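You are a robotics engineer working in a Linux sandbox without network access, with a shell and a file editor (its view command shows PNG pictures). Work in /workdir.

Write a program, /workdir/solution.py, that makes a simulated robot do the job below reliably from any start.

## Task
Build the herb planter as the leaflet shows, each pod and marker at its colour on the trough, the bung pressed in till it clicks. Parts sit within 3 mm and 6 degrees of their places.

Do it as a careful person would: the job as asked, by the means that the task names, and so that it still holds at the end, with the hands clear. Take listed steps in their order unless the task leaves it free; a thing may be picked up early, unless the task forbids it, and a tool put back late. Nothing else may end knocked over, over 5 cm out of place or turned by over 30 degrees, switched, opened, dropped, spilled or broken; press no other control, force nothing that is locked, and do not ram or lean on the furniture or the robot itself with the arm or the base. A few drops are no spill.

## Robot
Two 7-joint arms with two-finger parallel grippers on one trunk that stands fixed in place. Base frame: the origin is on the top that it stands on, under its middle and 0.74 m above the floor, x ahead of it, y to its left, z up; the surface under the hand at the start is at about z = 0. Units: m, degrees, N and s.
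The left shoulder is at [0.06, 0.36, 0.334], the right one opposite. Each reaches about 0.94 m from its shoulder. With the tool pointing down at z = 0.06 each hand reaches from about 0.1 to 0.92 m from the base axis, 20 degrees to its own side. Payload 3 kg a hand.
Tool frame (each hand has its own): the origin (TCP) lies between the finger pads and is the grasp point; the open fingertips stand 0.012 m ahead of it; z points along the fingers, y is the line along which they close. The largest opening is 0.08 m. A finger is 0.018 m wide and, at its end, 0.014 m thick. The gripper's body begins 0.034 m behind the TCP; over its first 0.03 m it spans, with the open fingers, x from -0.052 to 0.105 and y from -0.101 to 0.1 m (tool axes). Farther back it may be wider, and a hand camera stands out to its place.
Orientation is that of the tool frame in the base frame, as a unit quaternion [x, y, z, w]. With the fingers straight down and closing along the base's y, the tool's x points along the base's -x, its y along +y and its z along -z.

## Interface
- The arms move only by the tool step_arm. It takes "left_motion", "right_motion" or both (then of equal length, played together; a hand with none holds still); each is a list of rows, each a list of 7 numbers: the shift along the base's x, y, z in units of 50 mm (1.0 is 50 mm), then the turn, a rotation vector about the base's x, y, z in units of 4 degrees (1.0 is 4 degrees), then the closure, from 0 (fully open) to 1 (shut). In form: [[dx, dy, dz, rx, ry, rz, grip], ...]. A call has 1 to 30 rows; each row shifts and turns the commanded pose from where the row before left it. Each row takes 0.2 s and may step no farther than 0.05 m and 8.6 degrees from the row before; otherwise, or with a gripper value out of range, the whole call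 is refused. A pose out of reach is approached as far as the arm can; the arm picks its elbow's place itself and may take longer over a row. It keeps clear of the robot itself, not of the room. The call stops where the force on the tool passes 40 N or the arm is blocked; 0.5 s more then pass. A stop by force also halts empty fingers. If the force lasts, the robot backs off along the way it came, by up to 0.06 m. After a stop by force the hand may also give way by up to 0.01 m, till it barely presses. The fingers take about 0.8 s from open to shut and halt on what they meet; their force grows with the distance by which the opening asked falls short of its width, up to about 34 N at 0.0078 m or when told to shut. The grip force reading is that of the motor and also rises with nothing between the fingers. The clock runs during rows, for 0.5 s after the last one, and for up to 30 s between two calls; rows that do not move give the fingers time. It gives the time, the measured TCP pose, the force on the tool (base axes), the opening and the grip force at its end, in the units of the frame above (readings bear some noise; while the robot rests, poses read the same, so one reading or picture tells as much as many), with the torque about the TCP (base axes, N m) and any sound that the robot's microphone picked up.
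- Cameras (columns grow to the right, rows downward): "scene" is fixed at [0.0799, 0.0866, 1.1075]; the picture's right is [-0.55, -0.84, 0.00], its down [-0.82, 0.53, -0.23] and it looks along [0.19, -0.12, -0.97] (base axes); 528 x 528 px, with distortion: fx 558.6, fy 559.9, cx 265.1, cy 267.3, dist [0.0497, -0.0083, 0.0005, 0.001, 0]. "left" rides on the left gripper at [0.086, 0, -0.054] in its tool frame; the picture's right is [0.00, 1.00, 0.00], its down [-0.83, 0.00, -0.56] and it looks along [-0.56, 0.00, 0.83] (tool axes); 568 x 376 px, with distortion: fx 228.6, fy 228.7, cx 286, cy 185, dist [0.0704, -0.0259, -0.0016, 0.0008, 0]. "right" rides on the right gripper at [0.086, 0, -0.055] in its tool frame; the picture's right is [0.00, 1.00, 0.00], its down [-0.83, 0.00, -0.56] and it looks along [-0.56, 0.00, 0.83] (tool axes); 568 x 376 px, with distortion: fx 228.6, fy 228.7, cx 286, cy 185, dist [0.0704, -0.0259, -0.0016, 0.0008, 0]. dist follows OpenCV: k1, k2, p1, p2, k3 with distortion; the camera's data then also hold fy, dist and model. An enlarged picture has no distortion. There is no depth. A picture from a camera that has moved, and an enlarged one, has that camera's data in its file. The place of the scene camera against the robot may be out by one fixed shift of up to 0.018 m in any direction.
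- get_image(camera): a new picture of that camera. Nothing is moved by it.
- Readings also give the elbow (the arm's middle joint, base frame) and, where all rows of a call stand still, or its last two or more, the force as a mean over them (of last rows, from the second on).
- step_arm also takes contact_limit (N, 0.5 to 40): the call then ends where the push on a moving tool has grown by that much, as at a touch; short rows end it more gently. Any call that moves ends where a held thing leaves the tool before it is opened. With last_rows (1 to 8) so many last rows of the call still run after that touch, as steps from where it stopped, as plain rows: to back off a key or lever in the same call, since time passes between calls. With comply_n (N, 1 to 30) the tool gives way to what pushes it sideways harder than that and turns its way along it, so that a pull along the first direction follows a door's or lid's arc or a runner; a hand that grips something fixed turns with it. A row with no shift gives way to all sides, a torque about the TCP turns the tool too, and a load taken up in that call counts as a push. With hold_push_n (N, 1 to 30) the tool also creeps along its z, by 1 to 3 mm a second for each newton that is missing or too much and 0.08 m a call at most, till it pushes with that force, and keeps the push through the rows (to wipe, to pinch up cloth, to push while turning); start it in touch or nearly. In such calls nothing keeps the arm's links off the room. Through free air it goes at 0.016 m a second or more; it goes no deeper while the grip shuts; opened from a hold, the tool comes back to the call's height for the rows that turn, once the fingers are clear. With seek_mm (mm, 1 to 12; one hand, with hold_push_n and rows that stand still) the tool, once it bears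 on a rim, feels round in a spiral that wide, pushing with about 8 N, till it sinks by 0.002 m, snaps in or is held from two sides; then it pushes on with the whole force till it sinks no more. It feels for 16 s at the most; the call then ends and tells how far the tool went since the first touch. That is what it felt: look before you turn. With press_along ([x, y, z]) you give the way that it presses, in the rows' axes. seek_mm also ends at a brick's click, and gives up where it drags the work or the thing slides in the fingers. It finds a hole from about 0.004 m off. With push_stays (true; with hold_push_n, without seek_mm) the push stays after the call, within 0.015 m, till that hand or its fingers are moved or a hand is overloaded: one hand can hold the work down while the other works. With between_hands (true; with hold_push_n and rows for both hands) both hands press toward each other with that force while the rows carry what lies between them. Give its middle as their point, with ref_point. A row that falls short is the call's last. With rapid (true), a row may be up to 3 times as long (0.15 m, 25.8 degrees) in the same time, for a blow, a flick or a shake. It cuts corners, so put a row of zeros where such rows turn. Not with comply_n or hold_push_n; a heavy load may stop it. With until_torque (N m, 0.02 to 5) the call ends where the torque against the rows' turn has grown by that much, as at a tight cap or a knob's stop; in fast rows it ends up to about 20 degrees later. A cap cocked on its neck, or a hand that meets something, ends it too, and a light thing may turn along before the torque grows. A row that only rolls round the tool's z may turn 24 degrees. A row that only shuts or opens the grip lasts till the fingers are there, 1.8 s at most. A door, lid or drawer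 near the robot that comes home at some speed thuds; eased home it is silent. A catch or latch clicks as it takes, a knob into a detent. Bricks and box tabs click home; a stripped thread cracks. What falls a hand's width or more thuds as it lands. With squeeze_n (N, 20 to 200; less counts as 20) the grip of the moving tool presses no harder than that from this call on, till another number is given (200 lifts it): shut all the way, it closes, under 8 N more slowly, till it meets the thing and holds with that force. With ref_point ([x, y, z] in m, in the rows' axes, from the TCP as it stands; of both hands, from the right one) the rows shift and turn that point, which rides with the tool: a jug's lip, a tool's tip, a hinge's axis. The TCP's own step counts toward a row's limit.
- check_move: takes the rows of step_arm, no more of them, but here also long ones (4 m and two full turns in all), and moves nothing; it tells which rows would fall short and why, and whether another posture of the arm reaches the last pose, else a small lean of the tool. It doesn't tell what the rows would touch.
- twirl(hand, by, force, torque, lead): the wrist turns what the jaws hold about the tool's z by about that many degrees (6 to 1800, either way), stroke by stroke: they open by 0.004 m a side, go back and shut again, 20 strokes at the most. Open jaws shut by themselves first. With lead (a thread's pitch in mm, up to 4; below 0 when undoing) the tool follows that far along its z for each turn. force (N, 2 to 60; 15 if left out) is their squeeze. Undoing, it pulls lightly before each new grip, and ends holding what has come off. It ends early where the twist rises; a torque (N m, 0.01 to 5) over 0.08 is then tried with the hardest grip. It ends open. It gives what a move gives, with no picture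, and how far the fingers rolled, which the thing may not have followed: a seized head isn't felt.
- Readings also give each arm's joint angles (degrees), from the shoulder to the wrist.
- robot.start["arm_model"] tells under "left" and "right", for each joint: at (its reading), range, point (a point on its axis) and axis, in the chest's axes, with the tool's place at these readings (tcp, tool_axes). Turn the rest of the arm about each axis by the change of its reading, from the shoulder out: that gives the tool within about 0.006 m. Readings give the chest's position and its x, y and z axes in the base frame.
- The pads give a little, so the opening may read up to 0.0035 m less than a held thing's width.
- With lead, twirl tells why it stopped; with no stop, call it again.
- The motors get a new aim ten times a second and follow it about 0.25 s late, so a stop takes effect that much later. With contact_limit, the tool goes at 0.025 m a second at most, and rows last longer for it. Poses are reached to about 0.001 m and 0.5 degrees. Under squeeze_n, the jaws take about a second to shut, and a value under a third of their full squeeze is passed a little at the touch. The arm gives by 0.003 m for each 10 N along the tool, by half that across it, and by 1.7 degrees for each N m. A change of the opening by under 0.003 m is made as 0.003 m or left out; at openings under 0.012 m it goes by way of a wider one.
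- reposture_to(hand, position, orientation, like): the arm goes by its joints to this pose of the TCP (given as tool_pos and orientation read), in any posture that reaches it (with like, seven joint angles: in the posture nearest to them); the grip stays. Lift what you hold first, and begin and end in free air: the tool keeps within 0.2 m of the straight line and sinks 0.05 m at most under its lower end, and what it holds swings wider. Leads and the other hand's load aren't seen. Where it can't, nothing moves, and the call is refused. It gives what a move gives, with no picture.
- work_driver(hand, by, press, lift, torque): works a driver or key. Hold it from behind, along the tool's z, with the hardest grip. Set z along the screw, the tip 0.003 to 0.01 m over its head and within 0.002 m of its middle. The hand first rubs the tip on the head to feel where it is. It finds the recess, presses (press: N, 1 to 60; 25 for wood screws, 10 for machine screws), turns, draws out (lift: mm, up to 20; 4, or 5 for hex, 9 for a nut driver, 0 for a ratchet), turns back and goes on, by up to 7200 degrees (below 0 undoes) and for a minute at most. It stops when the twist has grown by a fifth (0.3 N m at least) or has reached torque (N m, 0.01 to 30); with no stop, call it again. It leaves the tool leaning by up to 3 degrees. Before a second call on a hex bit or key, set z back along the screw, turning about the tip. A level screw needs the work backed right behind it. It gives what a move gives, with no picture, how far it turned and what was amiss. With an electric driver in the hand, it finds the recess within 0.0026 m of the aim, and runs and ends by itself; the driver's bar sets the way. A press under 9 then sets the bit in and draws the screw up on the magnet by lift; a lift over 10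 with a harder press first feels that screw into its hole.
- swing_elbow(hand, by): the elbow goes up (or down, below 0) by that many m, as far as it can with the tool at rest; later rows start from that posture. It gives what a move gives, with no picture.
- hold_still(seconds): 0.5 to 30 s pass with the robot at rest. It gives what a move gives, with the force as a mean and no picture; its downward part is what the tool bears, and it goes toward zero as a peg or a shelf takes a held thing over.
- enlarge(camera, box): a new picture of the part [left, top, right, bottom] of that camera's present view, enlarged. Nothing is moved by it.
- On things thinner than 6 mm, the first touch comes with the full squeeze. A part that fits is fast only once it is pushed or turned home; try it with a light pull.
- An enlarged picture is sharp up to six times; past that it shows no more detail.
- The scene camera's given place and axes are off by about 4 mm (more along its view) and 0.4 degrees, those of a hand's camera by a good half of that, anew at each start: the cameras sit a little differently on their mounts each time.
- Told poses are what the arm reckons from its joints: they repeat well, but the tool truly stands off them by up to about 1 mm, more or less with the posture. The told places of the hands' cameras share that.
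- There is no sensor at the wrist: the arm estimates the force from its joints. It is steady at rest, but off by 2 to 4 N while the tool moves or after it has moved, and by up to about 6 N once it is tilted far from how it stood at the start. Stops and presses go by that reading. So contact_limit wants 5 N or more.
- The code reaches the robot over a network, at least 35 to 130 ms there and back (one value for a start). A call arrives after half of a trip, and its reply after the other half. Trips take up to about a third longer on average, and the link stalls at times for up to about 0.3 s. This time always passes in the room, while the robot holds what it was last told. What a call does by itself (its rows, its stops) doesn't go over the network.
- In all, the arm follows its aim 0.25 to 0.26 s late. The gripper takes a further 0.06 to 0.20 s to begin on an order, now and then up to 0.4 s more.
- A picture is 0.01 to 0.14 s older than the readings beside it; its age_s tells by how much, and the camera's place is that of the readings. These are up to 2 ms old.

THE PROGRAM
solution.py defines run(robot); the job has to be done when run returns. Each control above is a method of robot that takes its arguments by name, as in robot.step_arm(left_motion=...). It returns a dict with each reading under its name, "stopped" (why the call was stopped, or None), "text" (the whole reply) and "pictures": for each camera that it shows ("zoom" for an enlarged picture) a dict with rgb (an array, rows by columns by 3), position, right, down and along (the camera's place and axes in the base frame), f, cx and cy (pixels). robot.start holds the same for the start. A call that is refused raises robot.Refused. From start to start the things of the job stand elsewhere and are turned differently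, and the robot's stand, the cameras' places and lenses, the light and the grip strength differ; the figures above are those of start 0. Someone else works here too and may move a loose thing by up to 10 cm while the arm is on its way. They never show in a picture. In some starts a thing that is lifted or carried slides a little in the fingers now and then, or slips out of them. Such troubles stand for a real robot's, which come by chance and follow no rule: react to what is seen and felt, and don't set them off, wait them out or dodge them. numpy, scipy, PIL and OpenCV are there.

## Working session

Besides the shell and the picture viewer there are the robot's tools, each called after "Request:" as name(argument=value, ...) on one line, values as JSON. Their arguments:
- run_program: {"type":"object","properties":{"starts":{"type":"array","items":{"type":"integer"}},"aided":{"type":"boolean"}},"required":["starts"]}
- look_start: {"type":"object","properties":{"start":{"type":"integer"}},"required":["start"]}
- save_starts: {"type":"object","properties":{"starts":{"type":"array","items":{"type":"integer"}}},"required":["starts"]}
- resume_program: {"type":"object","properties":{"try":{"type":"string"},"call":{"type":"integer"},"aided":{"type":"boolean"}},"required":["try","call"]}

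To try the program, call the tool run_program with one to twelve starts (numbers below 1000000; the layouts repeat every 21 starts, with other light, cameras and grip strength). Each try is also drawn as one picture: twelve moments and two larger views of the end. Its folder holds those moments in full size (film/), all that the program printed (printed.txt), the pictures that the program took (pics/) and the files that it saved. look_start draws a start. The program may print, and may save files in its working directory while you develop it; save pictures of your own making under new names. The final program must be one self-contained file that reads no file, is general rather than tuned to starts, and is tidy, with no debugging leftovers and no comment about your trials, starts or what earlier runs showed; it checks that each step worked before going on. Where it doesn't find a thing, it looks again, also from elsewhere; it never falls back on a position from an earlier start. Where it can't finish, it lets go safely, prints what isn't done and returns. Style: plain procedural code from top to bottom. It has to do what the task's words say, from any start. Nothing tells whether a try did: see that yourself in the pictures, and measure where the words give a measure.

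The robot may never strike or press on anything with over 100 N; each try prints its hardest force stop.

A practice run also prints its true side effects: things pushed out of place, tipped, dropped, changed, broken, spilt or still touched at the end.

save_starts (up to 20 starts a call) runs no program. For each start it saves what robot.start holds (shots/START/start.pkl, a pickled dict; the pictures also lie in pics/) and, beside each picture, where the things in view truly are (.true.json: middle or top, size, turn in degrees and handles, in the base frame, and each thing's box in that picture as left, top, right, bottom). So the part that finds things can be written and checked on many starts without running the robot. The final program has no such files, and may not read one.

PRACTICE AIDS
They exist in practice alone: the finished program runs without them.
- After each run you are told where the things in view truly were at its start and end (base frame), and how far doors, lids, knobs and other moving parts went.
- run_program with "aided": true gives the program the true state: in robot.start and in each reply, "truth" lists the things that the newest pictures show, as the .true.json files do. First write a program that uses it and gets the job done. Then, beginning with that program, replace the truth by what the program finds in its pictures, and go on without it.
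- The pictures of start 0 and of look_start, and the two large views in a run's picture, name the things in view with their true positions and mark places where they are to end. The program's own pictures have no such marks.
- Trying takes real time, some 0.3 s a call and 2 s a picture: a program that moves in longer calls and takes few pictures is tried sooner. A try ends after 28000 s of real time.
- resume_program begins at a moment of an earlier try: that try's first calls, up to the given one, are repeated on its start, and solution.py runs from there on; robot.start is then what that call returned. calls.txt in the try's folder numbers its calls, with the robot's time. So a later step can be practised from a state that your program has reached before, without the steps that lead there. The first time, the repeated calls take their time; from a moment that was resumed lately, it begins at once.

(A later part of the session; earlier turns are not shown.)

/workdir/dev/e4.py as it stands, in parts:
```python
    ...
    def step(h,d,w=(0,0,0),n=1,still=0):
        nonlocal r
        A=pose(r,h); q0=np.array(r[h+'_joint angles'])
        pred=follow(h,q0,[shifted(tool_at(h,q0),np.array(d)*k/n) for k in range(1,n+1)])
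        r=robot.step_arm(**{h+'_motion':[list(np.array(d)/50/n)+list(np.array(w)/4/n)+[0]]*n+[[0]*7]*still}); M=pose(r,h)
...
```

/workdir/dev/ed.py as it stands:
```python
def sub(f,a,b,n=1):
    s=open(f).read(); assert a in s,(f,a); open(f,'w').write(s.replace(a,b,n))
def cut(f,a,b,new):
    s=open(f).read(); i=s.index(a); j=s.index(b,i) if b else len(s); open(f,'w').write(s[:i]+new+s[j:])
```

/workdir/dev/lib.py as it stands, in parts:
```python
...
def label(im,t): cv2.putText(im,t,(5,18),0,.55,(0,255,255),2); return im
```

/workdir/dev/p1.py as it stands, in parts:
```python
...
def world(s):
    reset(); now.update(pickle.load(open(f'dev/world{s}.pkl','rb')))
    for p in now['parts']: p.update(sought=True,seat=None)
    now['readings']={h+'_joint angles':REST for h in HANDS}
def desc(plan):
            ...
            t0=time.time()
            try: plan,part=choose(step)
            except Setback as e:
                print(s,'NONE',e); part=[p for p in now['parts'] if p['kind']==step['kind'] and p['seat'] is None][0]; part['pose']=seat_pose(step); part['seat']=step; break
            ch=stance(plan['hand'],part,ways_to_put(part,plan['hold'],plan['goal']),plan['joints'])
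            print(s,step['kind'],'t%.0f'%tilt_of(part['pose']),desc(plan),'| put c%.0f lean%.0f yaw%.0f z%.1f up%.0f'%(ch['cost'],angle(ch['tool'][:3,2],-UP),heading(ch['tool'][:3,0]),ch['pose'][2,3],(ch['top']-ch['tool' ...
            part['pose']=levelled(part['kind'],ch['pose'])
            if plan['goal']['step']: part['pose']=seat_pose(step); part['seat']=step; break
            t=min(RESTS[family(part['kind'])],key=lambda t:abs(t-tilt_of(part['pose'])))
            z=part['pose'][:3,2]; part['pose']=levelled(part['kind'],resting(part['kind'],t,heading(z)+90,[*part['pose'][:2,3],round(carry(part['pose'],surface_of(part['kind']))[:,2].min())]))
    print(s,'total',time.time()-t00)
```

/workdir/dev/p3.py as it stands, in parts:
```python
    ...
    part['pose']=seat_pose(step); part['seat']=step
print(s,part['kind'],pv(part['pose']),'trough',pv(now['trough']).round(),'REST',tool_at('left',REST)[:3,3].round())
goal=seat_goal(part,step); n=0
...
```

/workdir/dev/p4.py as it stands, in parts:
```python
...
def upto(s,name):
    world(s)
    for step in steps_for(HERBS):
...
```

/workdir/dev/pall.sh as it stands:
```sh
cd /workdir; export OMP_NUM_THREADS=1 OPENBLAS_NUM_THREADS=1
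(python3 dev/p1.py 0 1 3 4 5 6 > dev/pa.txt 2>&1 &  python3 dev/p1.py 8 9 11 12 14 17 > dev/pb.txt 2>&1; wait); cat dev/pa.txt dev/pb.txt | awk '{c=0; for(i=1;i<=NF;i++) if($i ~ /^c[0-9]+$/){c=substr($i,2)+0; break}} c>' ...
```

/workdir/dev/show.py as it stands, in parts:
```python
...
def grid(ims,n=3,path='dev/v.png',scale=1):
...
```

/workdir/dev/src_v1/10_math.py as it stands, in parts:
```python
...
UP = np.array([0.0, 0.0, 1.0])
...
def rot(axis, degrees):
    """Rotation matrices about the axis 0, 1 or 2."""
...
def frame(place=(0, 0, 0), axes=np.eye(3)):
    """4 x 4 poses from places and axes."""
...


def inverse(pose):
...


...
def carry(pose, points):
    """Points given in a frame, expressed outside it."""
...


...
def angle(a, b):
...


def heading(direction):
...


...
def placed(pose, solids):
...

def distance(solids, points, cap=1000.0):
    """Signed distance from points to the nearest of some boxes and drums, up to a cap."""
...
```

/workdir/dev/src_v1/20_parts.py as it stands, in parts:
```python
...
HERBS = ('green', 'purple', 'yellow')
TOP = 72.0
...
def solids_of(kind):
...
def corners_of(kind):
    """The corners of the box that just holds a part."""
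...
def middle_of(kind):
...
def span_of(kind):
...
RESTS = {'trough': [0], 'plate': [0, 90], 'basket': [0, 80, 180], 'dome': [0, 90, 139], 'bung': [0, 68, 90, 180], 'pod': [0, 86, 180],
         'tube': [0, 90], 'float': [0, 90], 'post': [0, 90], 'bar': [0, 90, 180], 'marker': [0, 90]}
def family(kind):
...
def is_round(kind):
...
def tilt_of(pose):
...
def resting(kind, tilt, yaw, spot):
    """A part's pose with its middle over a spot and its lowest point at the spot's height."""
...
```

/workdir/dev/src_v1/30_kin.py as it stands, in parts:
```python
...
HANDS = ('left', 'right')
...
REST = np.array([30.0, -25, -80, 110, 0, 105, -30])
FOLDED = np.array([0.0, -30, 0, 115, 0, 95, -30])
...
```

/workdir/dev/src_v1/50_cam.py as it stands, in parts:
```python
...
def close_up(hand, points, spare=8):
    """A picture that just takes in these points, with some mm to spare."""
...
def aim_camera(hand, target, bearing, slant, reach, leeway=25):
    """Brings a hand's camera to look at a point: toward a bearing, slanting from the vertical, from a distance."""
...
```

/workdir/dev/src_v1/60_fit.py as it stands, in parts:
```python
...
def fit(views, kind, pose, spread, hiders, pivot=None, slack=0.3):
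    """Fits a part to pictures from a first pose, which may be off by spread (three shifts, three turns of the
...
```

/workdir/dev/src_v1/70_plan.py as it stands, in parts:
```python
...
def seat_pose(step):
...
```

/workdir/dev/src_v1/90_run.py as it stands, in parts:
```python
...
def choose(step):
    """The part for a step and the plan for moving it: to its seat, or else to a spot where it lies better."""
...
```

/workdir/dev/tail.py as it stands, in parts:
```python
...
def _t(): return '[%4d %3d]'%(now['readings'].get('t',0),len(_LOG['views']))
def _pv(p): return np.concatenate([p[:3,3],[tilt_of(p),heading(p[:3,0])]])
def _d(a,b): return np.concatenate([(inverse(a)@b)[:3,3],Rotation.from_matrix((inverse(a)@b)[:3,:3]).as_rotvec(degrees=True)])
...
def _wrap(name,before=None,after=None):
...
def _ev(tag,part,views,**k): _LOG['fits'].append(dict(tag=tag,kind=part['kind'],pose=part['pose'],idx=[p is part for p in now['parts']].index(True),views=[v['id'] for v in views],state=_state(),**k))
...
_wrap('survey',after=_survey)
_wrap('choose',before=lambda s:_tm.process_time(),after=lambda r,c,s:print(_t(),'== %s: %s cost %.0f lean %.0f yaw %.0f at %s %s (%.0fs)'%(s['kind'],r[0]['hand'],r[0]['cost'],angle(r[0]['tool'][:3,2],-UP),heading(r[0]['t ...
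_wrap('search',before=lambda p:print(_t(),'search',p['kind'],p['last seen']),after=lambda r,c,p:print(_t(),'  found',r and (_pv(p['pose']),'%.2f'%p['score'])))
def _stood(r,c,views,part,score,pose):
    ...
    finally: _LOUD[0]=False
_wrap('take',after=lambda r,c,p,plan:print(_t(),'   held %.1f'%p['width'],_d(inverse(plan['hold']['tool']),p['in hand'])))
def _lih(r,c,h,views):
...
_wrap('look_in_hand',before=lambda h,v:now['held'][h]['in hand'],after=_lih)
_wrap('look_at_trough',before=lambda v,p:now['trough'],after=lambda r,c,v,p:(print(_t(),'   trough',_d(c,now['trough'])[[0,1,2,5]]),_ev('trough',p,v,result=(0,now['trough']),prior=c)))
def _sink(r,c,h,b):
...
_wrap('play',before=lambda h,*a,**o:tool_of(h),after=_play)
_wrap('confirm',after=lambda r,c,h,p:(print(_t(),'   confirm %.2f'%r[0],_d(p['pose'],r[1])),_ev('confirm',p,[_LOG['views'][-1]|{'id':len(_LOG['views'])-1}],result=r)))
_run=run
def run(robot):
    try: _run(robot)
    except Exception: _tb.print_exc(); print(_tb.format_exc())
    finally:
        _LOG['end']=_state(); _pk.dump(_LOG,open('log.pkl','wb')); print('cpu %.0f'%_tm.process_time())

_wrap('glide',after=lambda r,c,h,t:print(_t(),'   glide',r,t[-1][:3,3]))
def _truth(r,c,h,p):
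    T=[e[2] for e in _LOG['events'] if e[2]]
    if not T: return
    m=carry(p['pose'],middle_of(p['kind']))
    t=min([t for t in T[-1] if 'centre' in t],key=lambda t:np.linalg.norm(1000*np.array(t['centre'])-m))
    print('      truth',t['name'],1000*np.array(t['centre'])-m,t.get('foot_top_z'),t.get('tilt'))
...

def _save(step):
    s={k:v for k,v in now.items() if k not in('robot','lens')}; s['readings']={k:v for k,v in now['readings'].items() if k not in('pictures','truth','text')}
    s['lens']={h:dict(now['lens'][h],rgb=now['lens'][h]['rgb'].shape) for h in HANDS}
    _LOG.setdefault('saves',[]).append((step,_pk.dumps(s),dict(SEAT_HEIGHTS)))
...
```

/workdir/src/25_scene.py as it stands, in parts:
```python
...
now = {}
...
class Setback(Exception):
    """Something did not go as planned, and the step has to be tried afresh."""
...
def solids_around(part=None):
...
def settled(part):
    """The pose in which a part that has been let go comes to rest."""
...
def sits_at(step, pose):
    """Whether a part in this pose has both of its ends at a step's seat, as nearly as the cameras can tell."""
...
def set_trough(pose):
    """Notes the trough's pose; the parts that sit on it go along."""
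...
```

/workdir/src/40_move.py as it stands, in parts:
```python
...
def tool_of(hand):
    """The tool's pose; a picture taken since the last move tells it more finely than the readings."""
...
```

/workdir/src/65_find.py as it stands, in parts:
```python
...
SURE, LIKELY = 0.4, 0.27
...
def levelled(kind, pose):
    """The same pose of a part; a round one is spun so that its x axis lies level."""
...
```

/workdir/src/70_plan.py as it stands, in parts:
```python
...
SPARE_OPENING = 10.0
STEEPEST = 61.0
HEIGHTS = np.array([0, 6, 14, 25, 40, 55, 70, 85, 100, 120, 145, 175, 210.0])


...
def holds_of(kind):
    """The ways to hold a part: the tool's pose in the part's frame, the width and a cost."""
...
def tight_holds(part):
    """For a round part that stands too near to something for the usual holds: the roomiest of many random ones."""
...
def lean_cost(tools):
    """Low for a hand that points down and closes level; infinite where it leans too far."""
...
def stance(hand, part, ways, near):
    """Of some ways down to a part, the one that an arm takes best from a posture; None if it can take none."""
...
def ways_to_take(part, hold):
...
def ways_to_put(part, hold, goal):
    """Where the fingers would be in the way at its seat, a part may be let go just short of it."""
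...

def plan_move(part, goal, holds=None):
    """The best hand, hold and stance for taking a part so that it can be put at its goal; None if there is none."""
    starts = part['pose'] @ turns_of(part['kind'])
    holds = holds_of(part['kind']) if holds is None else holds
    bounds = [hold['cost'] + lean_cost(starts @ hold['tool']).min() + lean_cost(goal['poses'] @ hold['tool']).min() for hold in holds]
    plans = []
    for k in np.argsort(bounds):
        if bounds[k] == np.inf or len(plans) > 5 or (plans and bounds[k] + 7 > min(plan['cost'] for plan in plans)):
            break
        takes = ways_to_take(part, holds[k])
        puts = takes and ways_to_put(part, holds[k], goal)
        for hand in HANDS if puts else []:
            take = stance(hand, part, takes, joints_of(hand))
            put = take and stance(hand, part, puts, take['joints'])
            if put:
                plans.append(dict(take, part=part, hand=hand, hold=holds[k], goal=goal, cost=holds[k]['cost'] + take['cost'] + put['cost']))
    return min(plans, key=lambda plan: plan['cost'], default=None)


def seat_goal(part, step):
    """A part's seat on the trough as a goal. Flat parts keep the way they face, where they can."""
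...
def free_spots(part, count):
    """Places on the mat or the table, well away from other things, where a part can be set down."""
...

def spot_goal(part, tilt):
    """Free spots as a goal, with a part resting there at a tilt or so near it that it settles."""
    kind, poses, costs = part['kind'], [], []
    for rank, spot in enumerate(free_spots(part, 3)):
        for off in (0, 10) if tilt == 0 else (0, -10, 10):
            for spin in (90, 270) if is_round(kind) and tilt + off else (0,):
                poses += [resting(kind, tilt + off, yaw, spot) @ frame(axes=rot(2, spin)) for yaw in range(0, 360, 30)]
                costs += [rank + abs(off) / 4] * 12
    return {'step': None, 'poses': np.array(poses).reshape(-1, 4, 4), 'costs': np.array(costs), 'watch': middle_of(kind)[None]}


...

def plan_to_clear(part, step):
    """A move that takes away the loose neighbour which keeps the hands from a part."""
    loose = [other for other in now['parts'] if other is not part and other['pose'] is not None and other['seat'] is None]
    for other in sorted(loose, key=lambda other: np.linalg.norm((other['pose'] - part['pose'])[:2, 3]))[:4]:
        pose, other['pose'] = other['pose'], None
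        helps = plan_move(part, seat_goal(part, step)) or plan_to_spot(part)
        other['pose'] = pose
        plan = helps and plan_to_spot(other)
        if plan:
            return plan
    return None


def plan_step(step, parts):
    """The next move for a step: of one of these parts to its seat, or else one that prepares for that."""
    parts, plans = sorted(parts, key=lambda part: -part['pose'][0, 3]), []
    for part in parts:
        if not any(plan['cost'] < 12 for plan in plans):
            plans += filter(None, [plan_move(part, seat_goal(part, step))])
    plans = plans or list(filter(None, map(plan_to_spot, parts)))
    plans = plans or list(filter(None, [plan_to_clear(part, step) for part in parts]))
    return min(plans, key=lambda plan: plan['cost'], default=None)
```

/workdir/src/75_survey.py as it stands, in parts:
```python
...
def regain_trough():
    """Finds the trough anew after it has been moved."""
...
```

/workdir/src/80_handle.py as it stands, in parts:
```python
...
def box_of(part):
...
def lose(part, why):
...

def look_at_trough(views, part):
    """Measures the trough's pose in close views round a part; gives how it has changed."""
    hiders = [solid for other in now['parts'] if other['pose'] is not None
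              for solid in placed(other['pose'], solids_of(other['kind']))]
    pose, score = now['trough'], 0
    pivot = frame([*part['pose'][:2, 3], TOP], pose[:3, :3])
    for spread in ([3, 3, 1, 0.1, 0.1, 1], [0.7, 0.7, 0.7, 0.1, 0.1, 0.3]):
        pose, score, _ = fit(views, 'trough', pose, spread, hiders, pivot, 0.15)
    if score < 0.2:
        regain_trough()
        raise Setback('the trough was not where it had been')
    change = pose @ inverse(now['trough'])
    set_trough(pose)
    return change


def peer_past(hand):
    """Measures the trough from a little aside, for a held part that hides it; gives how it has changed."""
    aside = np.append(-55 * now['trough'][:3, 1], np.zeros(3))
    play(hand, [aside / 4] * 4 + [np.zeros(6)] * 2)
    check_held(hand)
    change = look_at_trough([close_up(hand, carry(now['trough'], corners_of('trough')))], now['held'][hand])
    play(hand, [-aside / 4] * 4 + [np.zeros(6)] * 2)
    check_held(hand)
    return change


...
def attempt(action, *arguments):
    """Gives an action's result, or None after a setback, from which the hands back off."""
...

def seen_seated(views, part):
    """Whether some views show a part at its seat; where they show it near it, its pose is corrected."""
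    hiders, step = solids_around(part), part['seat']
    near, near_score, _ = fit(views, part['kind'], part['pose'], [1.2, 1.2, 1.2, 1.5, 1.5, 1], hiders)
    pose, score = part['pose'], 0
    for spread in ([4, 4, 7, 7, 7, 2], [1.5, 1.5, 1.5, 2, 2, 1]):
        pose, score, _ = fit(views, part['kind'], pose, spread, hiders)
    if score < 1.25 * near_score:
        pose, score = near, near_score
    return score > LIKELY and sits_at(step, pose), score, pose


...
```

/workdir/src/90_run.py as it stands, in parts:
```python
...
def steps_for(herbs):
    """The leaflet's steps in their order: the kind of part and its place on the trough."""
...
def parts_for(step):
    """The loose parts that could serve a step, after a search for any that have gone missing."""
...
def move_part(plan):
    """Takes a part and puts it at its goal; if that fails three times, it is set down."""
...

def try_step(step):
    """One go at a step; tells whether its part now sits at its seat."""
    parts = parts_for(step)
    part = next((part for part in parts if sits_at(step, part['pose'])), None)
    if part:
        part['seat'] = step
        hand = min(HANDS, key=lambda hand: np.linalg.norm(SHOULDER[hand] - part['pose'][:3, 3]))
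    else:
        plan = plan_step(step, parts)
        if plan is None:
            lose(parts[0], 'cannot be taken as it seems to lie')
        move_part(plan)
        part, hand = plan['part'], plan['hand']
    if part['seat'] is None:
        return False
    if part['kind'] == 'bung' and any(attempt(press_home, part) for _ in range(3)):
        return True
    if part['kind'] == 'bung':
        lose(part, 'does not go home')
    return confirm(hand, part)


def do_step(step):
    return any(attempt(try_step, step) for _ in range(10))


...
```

```bash
cd /workdir && export OMP_NUM_THREADS=1 && ls runs/026_start0 runs/023_start0 && python3 - <<'E'
exec(open('dev/ed.py').read())
cut('src/80_handle.py',"def look_at_trough(views, part):","def peer_past(hand):",'''def track_trough(views, part):
    """Corrects the trough's pose from close views round a part; tells whether they show it."""
    hiders = [solid for other in now['parts'] if other['pose'] is not None
              for solid in placed(other['pose'], solids_of(other['kind']))]
    pose, score = now['trough'], 0
    pivot = frame([*part['pose'][:2, 3], TOP], pose[:3, :3])
    for spread in ([3, 3, 1, 0.1, 0.1, 1], [0.7, 0.7, 0.7, 0.1, 0.1, 0.3]):
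        pose, score, _ = fit(views, 'trough', pose, spread, hiders, pivot, 0.15)
    if score > LIKELY:
        set_trough(pose)
    return score > LIKELY


def look_at_trough(views, part):
    """Gives how the trough's pose has changed; if it has gone from its place, it is sought anew."""
    before = now['trough']
    if not track_trough(views, part):
        regain_trough()
        raise Setback('the trough was not where it had been')
    return now['trough'] @ inverse(before)


''')
cut('src/80_handle.py',"def seen_seated(views, part):",None,'''def seated_pose(views, part):
    """How well some views show a part that has been put on its seat, and its pose there."""
    track_trough(views, part)
    fits = []
    for spreads in ([[1.2, 1.2, 1.2, 1.5, 1.5, 1]], [[4, 4, 7, 7, 7, 2], [1.5, 1.5, 1.5, 2, 2, 1]]):
        pose = part['pose']
        for spread in spreads:
            pose, score, _ = fit(views, part['kind'], pose, spread, solids_around(part))
        fits.append((score, pose))
    return fits[int(fits[1][0] > 1.25 * fits[0][0])]


def confirm(part):
    """Checks in a picture that a part sits at its seat, and in case of doubt from other sides."""
    hand = min(HANDS, key=lambda hand: np.linalg.norm((tool_of(hand) - part['pose'])[:3, 3]))
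    score, pose = seated_pose([close_up(hand, box_of(part), 25)], part)
    views = []
    for bearing in (0, 90, -90):
        if score > LIKELY and sits_at(part['seat'], pose):
            return True
        if aim_camera(hand, box_of(part).mean(0), bearing, 30, 130 + span_of(part['kind']), 50):
            views.append(close_up(hand, box_of(part), 25))
            score, pose = seated_pose(views, part)
    if score < LIKELY:
        lose(part, 'does not show at its seat')
    if not sits_at(part['seat'], pose):
        part.update(pose=levelled(part['kind'], pose), seat=None)
        raise Setback('the %s does not sit right' % part['kind'])
    return True
''')
cut('src/90_run.py',"def try_step(step):","def do_step(step):",'''def bring_part(step):
    """Makes one move toward having a part at a step's seat, unless one has already fallen into place."""
    parts = parts_for(step)
    for part in parts:
        if sits_at(step, part['pose']):
            part['seat'] = step
            return
    plan = plan_step(step, parts)
    if plan is None:
        lose(parts[0], 'cannot be taken as it seems to lie')
    move_part(plan)


def try_step(step):
    """One go at a step; tells whether it is done."""
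    if all(part['seat'] != step for part in now['parts']):
        bring_part(step)
    for part in now['parts']:
        if part['seat'] == step and part['kind'] == 'bung':
            return any(attempt(press_home, part) for _ in range(3)) or lose(part, 'does not go home')
        if part['seat'] == step:
            return confirm(part)
    return False


''')
# dev tail
cut('dev/tail.py',"_wrap('choose'","_wrap('search'","""_wrap('plan_step',before=lambda s,p:_tm.process_time(),after=lambda r,c,s,p:print(_t(),'== %s: %s cost %.0f lean %.0f yaw %.0f at %s %s (%.0fs)'%(r['part']['kind'],r['hand'],r['cost'],angle(r['tool'][:3,2],-UP),heading(r['tool'][:3,0]),_pv(r['part']['pose']).round(),'' if r['goal']['step'] else 'STAGE',_tm.process_time()-c) if r else '== NO PLAN'))
""")
sub('dev/tail.py',"lambda r,c,p,plan:print(_t(),'   held %.1f'%p['width'],_d(inverse(plan['hold']['tool']),p['in hand']))","lambda r,c,plan:print(_t(),'   held %.1f'%plan['part']['width'],_d(inverse(plan['hold']['tool']),plan['part']['in hand']))")
sub('dev/tail.py',"_wrap('look_at_trough',before=lambda v,p:now['trough'],after=lambda r,c,v,p:(print(_t(),'   trough',","_wrap('track_trough',before=lambda v,p:now['trough'],after=lambda r,c,v,p:(print(_t(),'   trough %.2f'%_S[0],")
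cut('dev/tail.py',"_wrap('confirm',after=lambda","_run=run","""_S=[0]
_wrap('fit',after=lambda r,c,*a,**k:_S.__setitem__(0,r[1]))
_wrap('seated_pose',after=lambda r,c,v,p:(print(_t(),'   confirm %.2f'%r[0],_d(p['pose'],r[1]),'' if sits_at(p['seat'],r[1]) else 'OFF'),_ev('confirm',p,v,result=r)))
_wrap('set_down',before=lambda h:print(_t(),'set down'))
_wrap('regain_trough',before=lambda:print(_t(),'regain'),after=lambda r,c:print(_t(),'  trough now',_pv(now['trough'])))
""")
cut('dev/tail.py',"def _truth(r,c,h,p):","def _save(step):","")
sub('dev/tail.py',"print('cpu %.0f'%_tm.process_time())","print('cpu %.0f'%_tm.process_time()); print('. '*1200)")
sub('dev/p1.py',"try: plan,part=choose(step)\n            except Setback as e:\n                print(s,'NONE',e);","plan=plan_step(step,parts_for(step)); part=plan and plan['part']\n            if not plan:\n                print(s,'NONE',step['kind']);")
sub('dev/p1.py',"print(s,step['kind'],","print(s,part['kind'],")
sub('dev/p1.py',"p.update(sought=True,seat=None)","p.update({'sought':True,'seat':None,'bound for':None})")
cut('dev/p1.py',"            t=min(RESTS","    print(s,'total'","            part['pose']=levelled(part['kind'],settled(part))\n")
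E
sed -i "s/; print('. '\*1200)//" dev/tail.py; time bash dev/pall.sh 33
```

```text
runs/023_start0:
calls.txt
film
film.png
log.pkl
pics
printed.txt
solution.py

runs/026_start0:
calls.txt
film
film.png
log.pkl
pics
printed.txt
solution.py
3 bung t180 r c36 lean45 yaw-118 tau135 up100 | put c16 lean35 yaw-30 z26.5 up100 STAGE t100 [285. -11.  27.] 2.8s
3 bung t90 r c38 lean30 yaw150 tau60 up100 | put c22 lean60 yaw-59 z67.1 up40  0.8s
4 yellow marker t0 r c39 lean15 yaw1 tau15 up100 | put c16 lean15 yaw0 z56.3 up70  1.5s
4 bung t180 l c40 lean26 yaw76 tau154 up100 | put c17 lean26 yaw29 z32.0 up100 STAGE t180 [280. -40.  31.] 34.7s
4 bung t180 r c25 lean45 yaw150 tau135 up85 | put c13 lean35 yaw-60 z28.2 up85 STAGE t100 [349.   5.  27.] 2.7s
4 bung t90 l c34 lean38 yaw-60 tau52 up85 | put c17 lean53 yaw75 z66.1 up70  0.7s
6 green marker t0 r c34 lean0 yaw3 tau0 up85 | put c18 lean0 yaw-177 z56.3 up70  0.6s
6 tube t0 r c16 lean8 yaw-169 tau8 up100 | put c8 lean18 yaw150 z11.4 up100 STAGE t10 [276.  34.  11.] 7.0s
6 yellow marker t0 l c36 lean23 yaw-177 tau23 up85 | put c19 lean23 yaw3 z56.2 up70  2.8s
6 bung t0 l c36 lean11 yaw59 tau11 up99 | put c12 lean11 yaw-61 z0.2 up99 STAGE t0 [ -20. -185.    0.] 13.0s
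8 bung t86 l c18 lean4 yaw6 tau90 up100 | put c11 lean22 yaw30 z20.9 up85 STAGE t68 [276. -91.  20.] 6.9s
8 bung t68 l c35 lean8 yaw30 tau60 up85 | put c23 lean60 yaw168 z67.0 up85  2.5s
9 basket t78 r c41 lean44 yaw-165 tau120 up116 | put c9 lean40 yaw150 z28.2 up100 STAGE t80 [274.  83.  27.] 15.6s
9 basket t80 r c39 lean24 yaw142 tau60 up97 | put c22 lean60 yaw150 z41.2 up70  1.3s
9 yellow pod t85 l c19 lean20 yaw2 tau105 up100 | put c8 lean19 yaw-30 z13.9 up100 STAGE t86 [-104. -158.   14.] 8.7s
9 yellow pod t86 l c14 lean12 yaw-30 tau98 up100 | put c5 lean12 yaw-60 z14.0 up100 STAGE t86 [ -73. -170.   14.] 5.5s
9 yellow pod t86 l c12 lean4 yaw-60 tau90 up100 | put c5 lean4 yaw-60 z14.1 up100 STAGE t86 [ -53. -170.   14.] 11.3s
9 yellow pod t86 r c50 lean30 yaw-52 tau60 up97 | put c25 lean50 yaw90 z2.3 up100 STAGE t10 [  15. -185.    2.] 18.3s
11 basket t26 l c62 lean34 yaw3 tau60 up100 | put c41 lean60 yaw152 z41.3 up70  3.2s
12 yellow pod t85 r c30 lean38 yaw171 tau120 up97 | put c8 lean34 yaw180 z23.4 up100 STAGE t86 [280. 111.  24.] 15.1s
14 yellow pod t85 l c21 lean20 yaw14 tau98 up97 | put c6 lean11 yaw-0 z15.4 up100 STAGE t86 [ -40. -154.   14.] 11.2s
14 yellow pod t86 l c43 lean24 yaw174 tau68 up97 | put c17 lean57 yaw180 z3.2 up100 STAGE t10 [ -40. -180.    2.] 11.9s
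17 bung t62 l c37 lean13 yaw8 tau60 up97 | put c16 lean8 yaw-60 z20.7 up100 STAGE t68 [288. -75.  20.] 17.5s
real	4m31.585s
user	8m19.077s
sys	0m3.609s
```

```bash
cd /workdir && export OMP_NUM_THREADS=1 && cat > dev/p8.py <<'E'
exec(open('/workdir/dev/p4.py').read().split("if __name__=='__main__':\n    step")[0])
step,part=upto(int(sys.argv[1]),sys.argv[2]); kind=part['kind']; goal=seat_goal(part,step)
tilt=float(sys.argv[3]); spot=carry(now['mat'],[280,0,10]); print(pv(part['pose']),spot,[carry(inverse(now['mat']),s).round() for s in free_spots(part,5)])
part['pose']=levelled(kind,resting(kind,tilt,0,spot)); R={}
for hold in holds_of(kind):
    H=hold['tool']; tau=round(angle(H[:3,2],-UP)*np.sign(-H[2,0]))
    if not 20<abs(tau)<62: continue
    T=ways_to_take(part,hold); P=T and ways_to_put(part,hold,goal)
    R.setdefault(tau,[]).append((hold,T,P))
for tau in sorted(R):
    both=sorted([(h['cost']+min(t[0] for t in T)+min(p[0] for p in P),k) for k,(h,T,P) in enumerate(R[tau]) if P])
    o='tau %d (neg: camera above at put) holds %d takes %d both %d'%(tau,len(R[tau]),sum(bool(r[1]) for r in R[tau]),len(both))
    if both:
        h,T,P=R[tau][both[0][1]]; o+=' hold c%.0f z%.0f take %.0f put %.0f yaws %s'%(h['cost'],H[2,3],min(t[0] for t in T),min(p[0] for p in P),[round(heading(-p[2][:3,2])) for p in P])
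        for hand in HANDS: b=stance(hand,part,P,REST); o+=' | %s %s'%(hand[0],b and '%.0f'%b['cost'])
    print(o)
E
python3 dev/p8.py 9 'yellow pod' 86;  python3 dev/p8.py 8 'bung' 68; python3 dev/p8.py 9 'basket' 80
```

```text
[202.15 -35.92  13.48  85.24 -88.48] [ 366.19 -456.37   10.97] [array([-120., -185.,    0.]), array([ -40., -185.,    0.]), array([  40., -185.,   -0.]), array([-200., -205.,    0.]), array([260.,  60.,  10.])]
tau -60 (neg: camera above at put) holds 18 takes 8 both 8 hold c2 z45 take 12 put 9 yaws [-89, -74, -59, -44, -29, -14, 1, 16, 31, 46, 136, 151, 166, -179, -164, -149, -134, -119, -104] | l 19 | r 12
tau -52 (neg: camera above at put) holds 18 takes 5 both 5 hold c1 z45 take 16 put 9 yaws [-89, -74, -59, -44, -29, -14, 1, 16, 31, 46, 136, 151, 166, -179, -164, -149, -134, -119, -104] | l 16 | r 12
tau -45 (neg: camera above at put) holds 18 takes 0 both 0
tau -38 (neg: camera above at put) holds 18 takes 0 both 0
tau -30 (neg: camera above at put) holds 18 takes 0 both 0
tau -23 (neg: camera above at put) holds 18 takes 0 both 0
tau 23 (neg: camera above at put) holds 18 takes 0 both 0
tau 30 (neg: camera above at put) holds 18 takes 0 both 0
tau 38 (neg: camera above at put) holds 18 takes 0 both 0
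tau 45 (neg: camera above at put) holds 18 takes 0 both 0
tau 52 (neg: camera above at put) holds 18 takes 0 both 0
tau 60 (neg: camera above at put) holds 18 takes 0 both 0
[ 194.38 -213.24   13.82   86.42  -83.73] [ 370.06 -320.18   11.16] [array([ 280., -100.,   10.]), array([280., -20.,  10.]), array([340., -60.,  10.]), array([ 160., -185.,    0.]), array([340.,  20.,  10.])]
tau -60 (neg: camera above at put) holds 9 takes 9 both 6 hold c2 z8 take 1 put 9 yaws [78, 93, 108, 123, 138, 153, 168] | l 17 | r 16
tau -52 (neg: camera above at put) holds 9 takes 9 both 7 hold c2 z8 take 2 put 8 yaws [78, 93, 108, 123, 138, 153, 168] | l 15 | r 13
tau -45 (neg: camera above at put) holds 9 takes 9 both 7 hold c2 z8 take 3 put 6 yaws [78, 93, 108, 123, 138, 153, 168] | l 12 | r 11
tau -38 (neg: camera above at put) holds 9 takes 9 both 8 hold c1 z8 take 4 put 5 yaws [78, 93, 108, 123, 138, 153, 168] | l 10 | r 10
tau -30 (neg: camera above at put) holds 9 takes 7 both 7 hold c2 z8 take 7 put 4 yaws [63, 78, 93, 108, 123, 138, 153, 168] | l 8 | r 8
tau -23 (neg: camera above at put) holds 9 takes 0 both 0
tau 23 (neg: camera above at put) holds 9 takes 9 both 8 hold c1 z8 take 6 put 3 yaws [93, 108, 123, 138, 153, 168, 78] | l 7 | r 8
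tau 30 (neg: camera above at put) holds 9 takes 9 both 8 hold c1 z8 take 5 put 4 yaws [93, 108, 123, 138, 153, 168, 78] | l 8 | r 10
tau 38 (neg: camera above at put) holds 9 takes 9 both 8 hold c1 z8 take 4 put 5 yaws [93, 108, 123, 138, 153, 168, 78] | l 10 | r 12
tau 45 (neg: camera above at put) holds 9 takes 9 both 7 hold c2 z8 take 3 put 6 yaws [93, 108, 123, 138, 153, 168, 78] | l 13 | r 14
tau 52 (neg: camera above at put) holds 9 takes 9 both 7 hold c2 z8 take 2 put 8 yaws [93, 108, 123, 138, 153, 168, 78] | l 15 | r 16
tau 60 (neg: camera above at put) holds 9 takes 9 both 6 hold c3 z8 take 1 put 11 yaws [108, 153, 168, 63] | l 22 | r 29
[ 456.03 -409.15   10.3     0.01   24.61] [ 366.19 -456.37   10.97] [array([260.,  80.,  10.]), array([  20., -185.,    0.]), array([200., 120.,  10.]), array([300.,  20.,  10.]), array([ 180., -100.,   10.])]
tau -60 (neg: camera above at put) holds 11 takes 9 both 7 hold c2 z27 take 3 put 9 yaws [-29, -14, 1, 16, 31, 166, -179, -164] | l 16 | r 14
tau -52 (neg: camera above at put) holds 10 takes 9 both 9 hold c1 z27 take 5 put 11 yaws [-44, -29, -14, 1, 16, 31, 46, 61, 76, 91, 106, 121, 136, 151, 166, -179, -164, -149, -134] | l 17 | r 15
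tau -45 (neg: camera above at put) holds 9 takes 5 both 5 hold c2 z27 take 15 put 6 yaws [-89, -74, -59, -44, -29, -14, 1, 16, 31, 46, 61, 76, 91, 106, 121, 136, 151, 166, -179, -164, -149, -134, -119, -104] | l 11 | r 10
tau -38 (neg: camera above at put) holds 9 takes 5 both 5 hold c1 z27 take 19 put 5 yaws [-89, -74, -59, -44, -29, -14, 1, 16, 31, 46, 61, 76, 91, 106, 121, 136, 151, 166, -179, -164, -149, -134, -119, -104] | l 10 | r 8
tau -30 (neg: camera above at put) holds 9 takes 0 both 0
tau -23 (neg: camera above at put) holds 9 takes 0 both 0
tau 23 (neg: camera above at put) holds 9 takes 0 both 0
tau 30 (neg: camera above at put) holds 9 takes 0 both 0
tau 38 (neg: camera above at put) holds 9 takes 0 both 0
tau 45 (neg: camera above at put) holds 9 takes 0 both 0
tau 52 (neg: camera above at put) holds 10 takes 1 both 0
tau 60 (neg: camera above at put) holds 11 takes 11 both 7 hold c1 z27 take 3 put 14 yaws [151, 166, -179, -164, -149] | l 24 | r 23
```

```bash
cd /workdir && export OMP_NUM_THREADS=1 && sed -i "s/tilt=float(sys.argv\[3\]);/[p.update(pose=None) for p in now['parts'] if p is not part and p['seat'] is None]; tilt=float(sys.argv[3]);/; s/ yaws %s'%(h\['cost'\],H\[2,3\],min(t\[0\] for t in T),min(p\[0\] for p in P),\[round(heading(-p\[2\]\[:3,2\])) for p in P\])/ n %d'%(h['cost'],H[2,3],min(t[0] for t in T),min(p[0] for p in P),len(P))/" dev/p8.py; python3 dev/p8.py 9 'yellow pod' 86 | grep -v 'takes 0'; python3 dev/p8.py 9 'basket' 80| grep -v 'takes 0'; python3 - <<'E'
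exec(open('/workdir/dev/p4.py').read().split("if __name__=='__main__':\n    step")[0])
ims=[]
for s,name in ((9,'basket'),(9,'yellow pod'),(12,'yellow pod'),(14,'yellow pod'),(11,'basket'),(17,'bung')):
    step,part=upto(s,name); im=np.full((520,600,3),255,np.uint8)
    X,Y=np.meshgrid(np.arange(520),np.arange(600),indexing='ij'); P=np.stack([700-X*1.6,400-Y*1.7,X*0.],-1)
    for z,c in ((5,(230,220,200)),(14,(180,180,180)),(24,(120,120,120)),(60,(60,60,60))):
        im[distance(solids_around(),P+[0,0,z],3)<0]=c
    for p in now['parts']:
        if name in p['kind'] and tilt_of(p['pose'])>20:
            im[distance(placed(p['pose'],solids_of(p['kind'])),P+[0,0,carry(p['pose'],middle_of(p['kind']))[2]],3)<0]=(0,0,255)
            t=carry(p['pose'],[0,0,corners_of(p['kind'])[-1,2]]); cv2.circle(im,(int((400-t[1])/1.7),int((700-t[0])/1.6)),4,(0,160,0),-1)
    ims.append(label(im,'%d %s'%(s,name)))
grid(ims,3)
E
```

```text
[202.15 -35.92  13.48  85.24 -88.48] [ 366.19 -456.37   10.97] [array([-120., -185.,    0.]), array([ -40., -185.,    0.]), array([ 280., -100.,   10.]), array([  40., -185.,   -0.]), array([280., -20.,  10.])]
tau -60 (neg: camera above at put) holds 18 takes 18 both 9 hold c2 z45 take 3 put 9 n 19 | l 19 | r 12
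tau -52 (neg: camera above at put) holds 18 takes 18 both 10 hold c2 z45 take 4 put 7 n 19 | l 15 | r 10
tau -45 (neg: camera above at put) holds 18 takes 14 both 9 hold c1 z45 take 7 put 6 n 21 | l 13 | r 9
tau 30 (neg: camera above at put) holds 18 takes 13 both 7 hold c1 z45 take 10 put 4 n 21 | l 10 | r 6
tau 38 (neg: camera above at put) holds 18 takes 18 both 10 hold c1 z45 take 7 put 5 n 21 | l 12 | r 8
tau 45 (neg: camera above at put) holds 18 takes 18 both 10 hold c1 z45 take 5 put 6 n 15 | l 13 | r 10
tau 52 (neg: camera above at put) holds 18 takes 18 both 10 hold c2 z45 take 4 put 8 n 12 | l 16 | r 12
tau 60 (neg: camera above at put) holds 18 takes 18 both 9 hold c2 z45 take 3 put 11 n 9 | l 22 | r 16
[ 456.03 -409.15   10.3     0.01   24.61] [ 366.19 -456.37   10.97] [array([280.,  60.,  10.]), array([280., -20.,  10.]), array([340.,  20.,  10.]), array([340., -60.,  10.]), array([ 280., -100.,   10.])]
tau -60 (neg: camera above at put) holds 11 takes 11 both 7 hold c2 z27 take 2 put 9 n 8 | l 16 | r 14
tau -52 (neg: camera above at put) holds 10 takes 10 both 9 hold c2 z27 take 3 put 8 n 19 | l 13 | r 11
tau -45 (neg: camera above at put) holds 9 takes 9 both 9 hold c0 z27 take 4 put 6 n 6 | l 12 | r 10
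tau -38 (neg: camera above at put) holds 9 takes 9 both 9 hold c0 z27 take 6 put 5 n 6 | l 11 | r 9
tau 23 (neg: camera above at put) holds 9 takes 9 both 9 hold c0 z27 take 8 put 3 n 24 | l 7 | r 6
tau 30 (neg: camera above at put) holds 9 takes 9 both 9 hold c0 z27 take 7 put 4 n 24 | l 9 | r 9
tau 38 (neg: camera above at put) holds 9 takes 9 both 9 hold c1 z27 take 6 put 5 n 18 | l 11 | r 9
tau 45 (neg: camera above at put) holds 9 takes 9 both 9 hold c2 z27 take 5 put 6 n 12 | l 12 | r 10
tau 52 (neg: camera above at put) holds 10 takes 10 both 9 hold c2 z27 take 3 put 8 n 9 | l 15 | r 12
tau 60 (neg: camera above at put) holds 11 takes 11 both 7 hold c2 z27 take 2 put 12 n 9 | l 20 | r 17
```

View /workdir/dev/v.png

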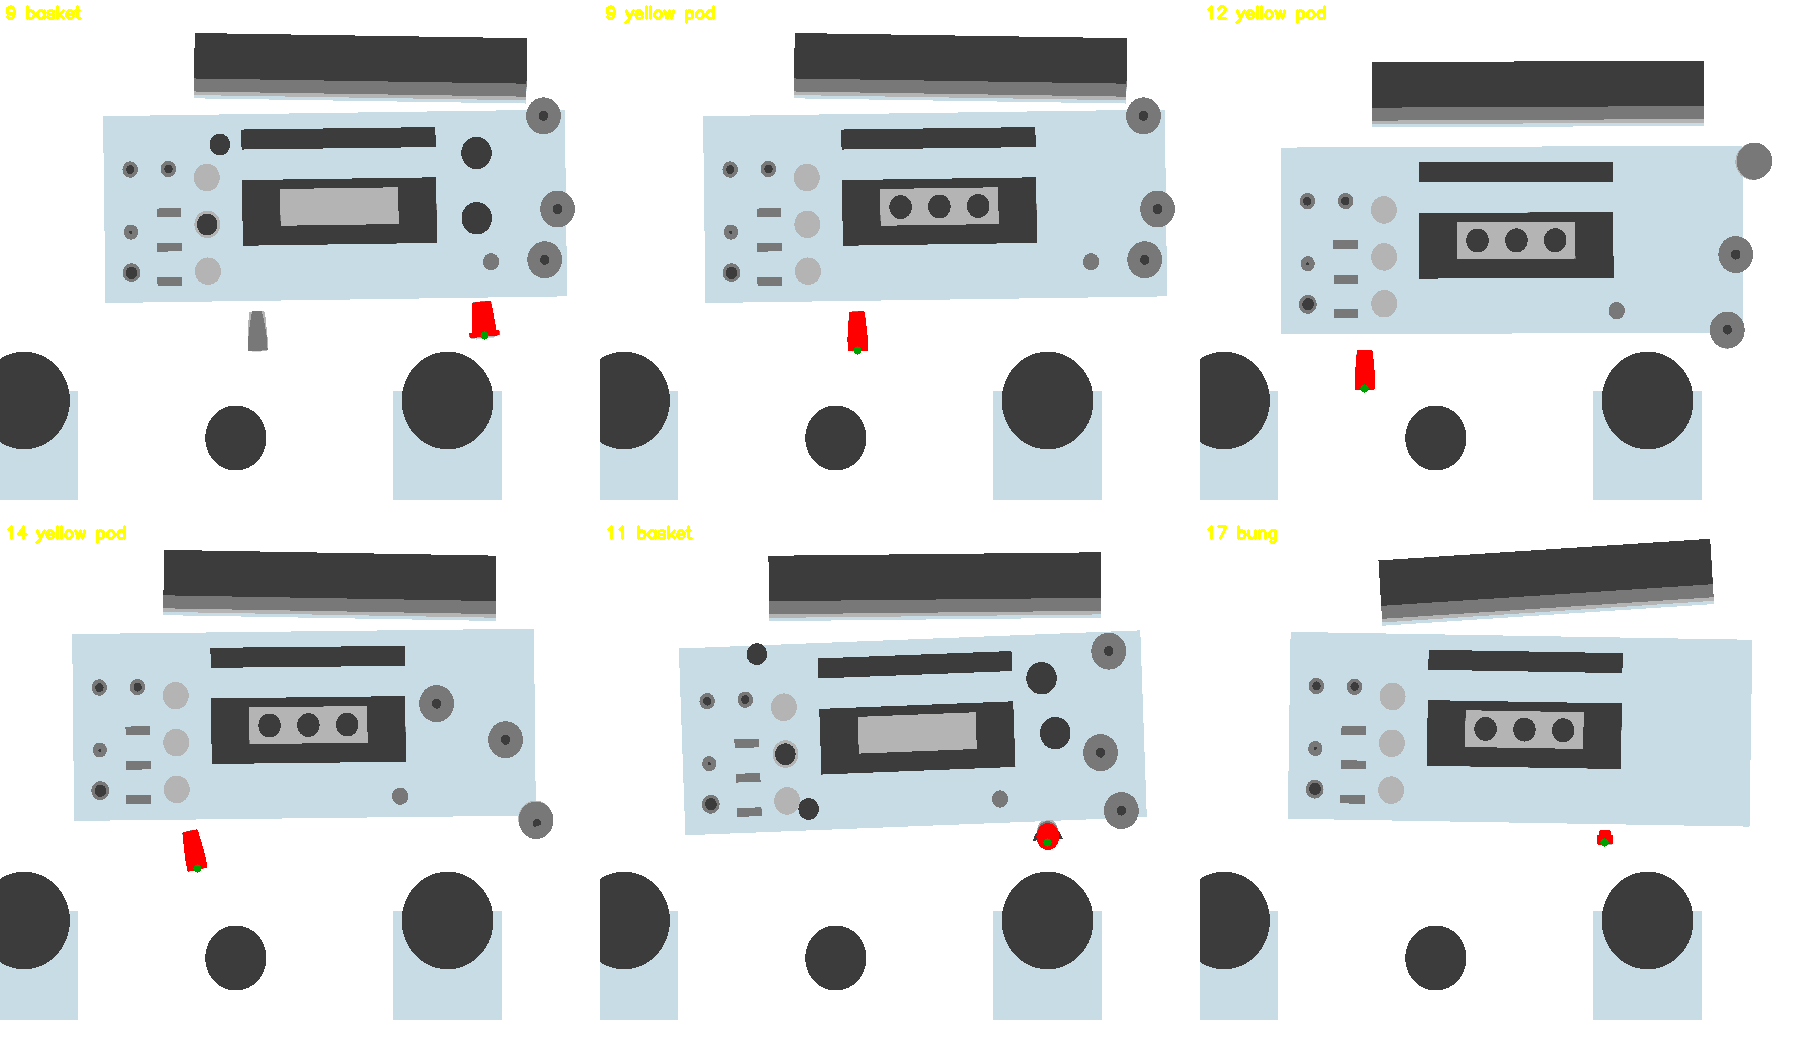

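```bash
cd /workdir && export OMP_NUM_THREADS=1 && python3 - <<'E'
exec(open('dev/ed.py').read())
cut('src/70_plan.py',"def spot_goal(part, tilt):","def plan_to_clear(part, step):",'''def handiness(part, pose):
    """The cost of taking a part from a pose, with a hold that lets it be turned toward upright."""
    slant = tilt_of(pose) - min(tilt_of(pose) / 2, 45)
    holds = sorted(holds_of(part['kind']), key=lambda hold: abs(angle(hold['tool'][:3, 2], -UP) - slant) / 3 + hold['cost'])
    before, part['pose'] = part['pose'], pose
    ways = [way for hold in holds[:4] for way in ways_to_take(part, hold)]
    stances = [stance(hand, part, ways, FOLDED) for hand in HANDS]
    part['pose'] = before
    return min([chosen['cost'] for chosen in stances if chosen] + [60]) + tilt_of(pose) / 8


def spot_goal(part, tilt):
    """Free spots as a goal, with a part resting there at a tilt or, if it is squat, so near it that it settles."""
    kind, poses, costs = part['kind'], [], []
    offs = (0, -10, 10) if tilt else (0, 10) if span_of(kind) < 70 else (0,)
    for spot in free_spots(part, 4):
        for yaw in range(0, 360, 30):
            if yaw == 0 or tilt % 180 or not is_round(kind):
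                cost = handiness(part, resting(kind, tilt, yaw, spot))
            for off in offs:
                for spin in (90, 270) if is_round(kind) and tilt + off else (0,):
                    poses.append(resting(kind, tilt + off, yaw, spot) @ frame(axes=rot(2, spin)))
                    costs.append(cost + abs(off) / 4)
    best = np.argsort(costs, kind='stable')[:120]
    return {'step': None, 'poses': np.reshape(poses, (-1, 4, 4))[best], 'costs': np.array(costs)[best], 'watch': middle_of(kind)[None]}


def cheapest(plans):
    return min(filter(None, plans), key=lambda plan: plan['cost'], default=None)


def plan_to_spot(part):
    """A move after which a part lies better: nearer to upright, or in a roomier place."""
    kind = part['kind']
    goals = [spot_goal(part, tilt) for tilt in RESTS[family(kind)]
             if tilt < tilt_of(part['pose']) + 12 and (tilt or family(kind) != 'marker')]
    plan = cheapest(plan_move(part, goal) for goal in goals)
    return plan_move(part, goals[-1], tight_holds(part)) if plan is None and is_round(kind) else plan


''')
cut('src/70_plan.py',"def plan_step(step, parts):",None,'''def plan_step(step, parts):
    """The next move for a step: of one of these parts to its seat, or, where that is hard, one that prepares for it."""
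    parts, best = sorted(parts, key=lambda part: -part['pose'][0, 3]), None
    for part in parts:
        if best is None or best['cost'] > EASY:
            best = cheapest([best, plan_move(part, seat_goal(part, step))])
    if best is None or best['cost'] > HARD:
        best = cheapest([best] + [plan_to_spot(part) for part in parts])
    return best or cheapest(plan_to_clear(part, step) for part in parts)
''')
sub('src/70_plan.py',"STEEPEST = 61.0\n","STEEPEST = 61.0\nEASY, HARD = 12, 36\n")
sub('src/70_plan.py',"""    bounds = [hold['cost'] + lean_cost(starts @ hold['tool']).min() + lean_cost(goal['poses'] @ hold['tool']).min() for hold in holds]
""","""    bounds = [hold['cost'] + lean_cost(starts @ hold['tool']).min()
              + np.min(goal['costs'] + lean_cost(goal['poses'] @ hold['tool']), initial=np.inf) for hold in holds]
""")
sub('src/70_plan.py',"""    return min(plans, key=lambda plan: plan['cost'], default=None)


def seat_goal""","""    return cheapest(plans)


def seat_goal""")
s=open('src/70_plan.py').read()
c='''def cheapest(plans):
    return min(filter(None, plans), key=lambda plan: plan['cost'], default=None)


'''
s=s.replace(c,'').replace("def plan_move(",c+"def plan_move(",1); open('src/70_plan.py','w').write(s)
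E
cat > dev/p9.py <<'E'
exec(open('/workdir/dev/p4.py').read().split("if __name__=='__main__':\n    step")[0])
for a in sys.argv[1:]:
    s,name=a.split(':'); step,part=upto(int(s),name)
    if name=='basket':
        for p,st in zip(sorted([p for p in now['parts'] if p['kind']=='basket'],key=lambda p:tilt_of(p['pose']))[:2],steps_for(HERBS)[1:]): p.update(pose=seat_pose(st),seat=st)
        step=steps_for(HERBS)[3]
    for k in range(5):
        t0=time.time(); plan=plan_step(step,parts_for(step))
        if not plan: print(a,'NONE'); break
        part=plan['part']; ch=stance(plan['hand'],part,ways_to_put(part,plan['hold'],plan['goal']),plan['joints'])
        print(s,part['kind'],'t%.0f'%tilt_of(part['pose']),desc(plan),'| put c%.0f lean%.0f yaw%.0f z%.1f'%(ch['cost'],angle(ch['tool'][:3,2],-UP),heading(ch['tool'][:3,0]),ch['pose'][2,3]),'' if plan['goal']['step'] else 'STAGE t%.0f %s'%(tilt_of(ch['pose']),carry(inverse(now['mat']),ch['pose'][:3,3]).round()),'%.1fs'%(time.time()-t0),flush=True)
        if plan['goal']['step']: break
        part['pose']=ch['pose']; part['pose']=levelled(part['kind'],settled(part))
E
(python3 dev/p9.py 3:bung 4:bung '6:yellow marker' 6:bung 8:bung 17:bung > dev/pa.txt 2>&1 & python3 dev/p9.py 9:basket '9:yellow pod' 11:basket '12:yellow pod' '14:yellow pod' > dev/pb.txt 2>&1; wait); cat dev/pa.txt dev/pb.txt
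```

```text
3 bung t180 r c61 lean45 yaw-118 tau135 up100 | put c43 lean35 yaw-120 z26.4 STAGE t100 [349. -65.  27.] 15.6s
3 bung t90 r c30 lean45 yaw-120 tau45 up100 | put c19 lean45 yaw76 z67.1  0.5s
4 bung t180 l c123 lean26 yaw76 tau154 up100 | put c100 lean26 yaw29 z32.0 STAGE t180 [280. -40.  31.] 35.9s
4 bung t180 r c55 lean45 yaw150 tau135 up85 | put c44 lean35 yaw-60 z28.2 STAGE t100 [349.   5.  27.] 12.1s
4 bung t90 l c34 lean38 yaw-60 tau52 up85 | put c17 lean53 yaw75 z66.1  0.7s
6 tube t0 r c27 lean8 yaw-169 tau8 up100 | put c19 lean8 yaw150 z10.0 STAGE t0 [280.  40.  10.] 7.1s
6 yellow marker t0 l c36 lean23 yaw-177 tau23 up85 | put c19 lean23 yaw3 z56.2  2.8s
6 bung t0 l c63 lean17 yaw177 tau17 up98 | put c37 lean26 yaw-94 z11.6 STAGE t10 [282.  41.  12.] 17.7s
6 bung t0 r c13 lean7 yaw165 tau8 up100 | put c3 lean7 yaw-87 z64.4  1.3s
8 bung t86 l c36 lean4 yaw6 tau90 up100 | put c28 lean22 yaw150 z20.9 STAGE t68 [275. -28.  20.] 16.6s
8 bung t68 r c22 lean38 yaw150 tau30 up85 | put c14 lean30 yaw78 z67.0  0.7s
17 bung t62 l c56 lean39 yaw178 tau98 up97 | put c33 lean29 yaw-60 z20.7 STAGE t68 [272.  -5.  20.] 21.4s
17 bung t68 r c21 lean23 yaw-60 tau45 up100 | put c15 lean45 yaw-31 z66.7  0.7s
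9 basket t78 r c66 lean44 yaw-165 tau120 up116 | put c34 lean30 yaw-90 z36.8 STAGE t90 [233.  60.  36.] 12.8s
9 basket t80 r c23 lean43 yaw-90 tau38 up100 | put c9 lean38 yaw-74 z35.2  0.8s
9 yellow pod t85 l c44 lean20 yaw2 tau105 up100 | put c33 lean9 yaw180 z23.6 STAGE t96 [ -40. -216.   24.] 14.2s
9 yellow pod t86 r c30 lean41 yaw180 tau45 up100 | put c17 lean45 yaw46 z39.2  1.1s
11 basket t26 l c38 lean27 yaw3 tau52 up100 | put c19 lean42 yaw-60 z3.2 STAGE t10 [ -36. -183.    3.] 10.1s
11 basket t0 l c9 lean0 yaw-0 tau0 up100 | put c5 lean0 yaw47 z35.3  1.5s
12 yellow pod t85 r c53 lean38 yaw171 tau120 up97 | put c31 lean24 yaw-30 z32.9 STAGE t96 [264.  53.  34.] 14.1s
12 yellow pod t86 r c27 lean34 yaw-30 tau52 up100 | put c15 lean52 yaw-165 z40.8  1.4s
14 yellow pod t85 l c45 lean20 yaw14 tau98 up97 | put c30 lean11 yaw180 z15.5 STAGE t86 [  40. -216.   14.] 15.8s
14 yellow pod t86 r c34 lean34 yaw180 tau52 up100 | put c24 lean52 yaw-179 z42.7  1.3s
```

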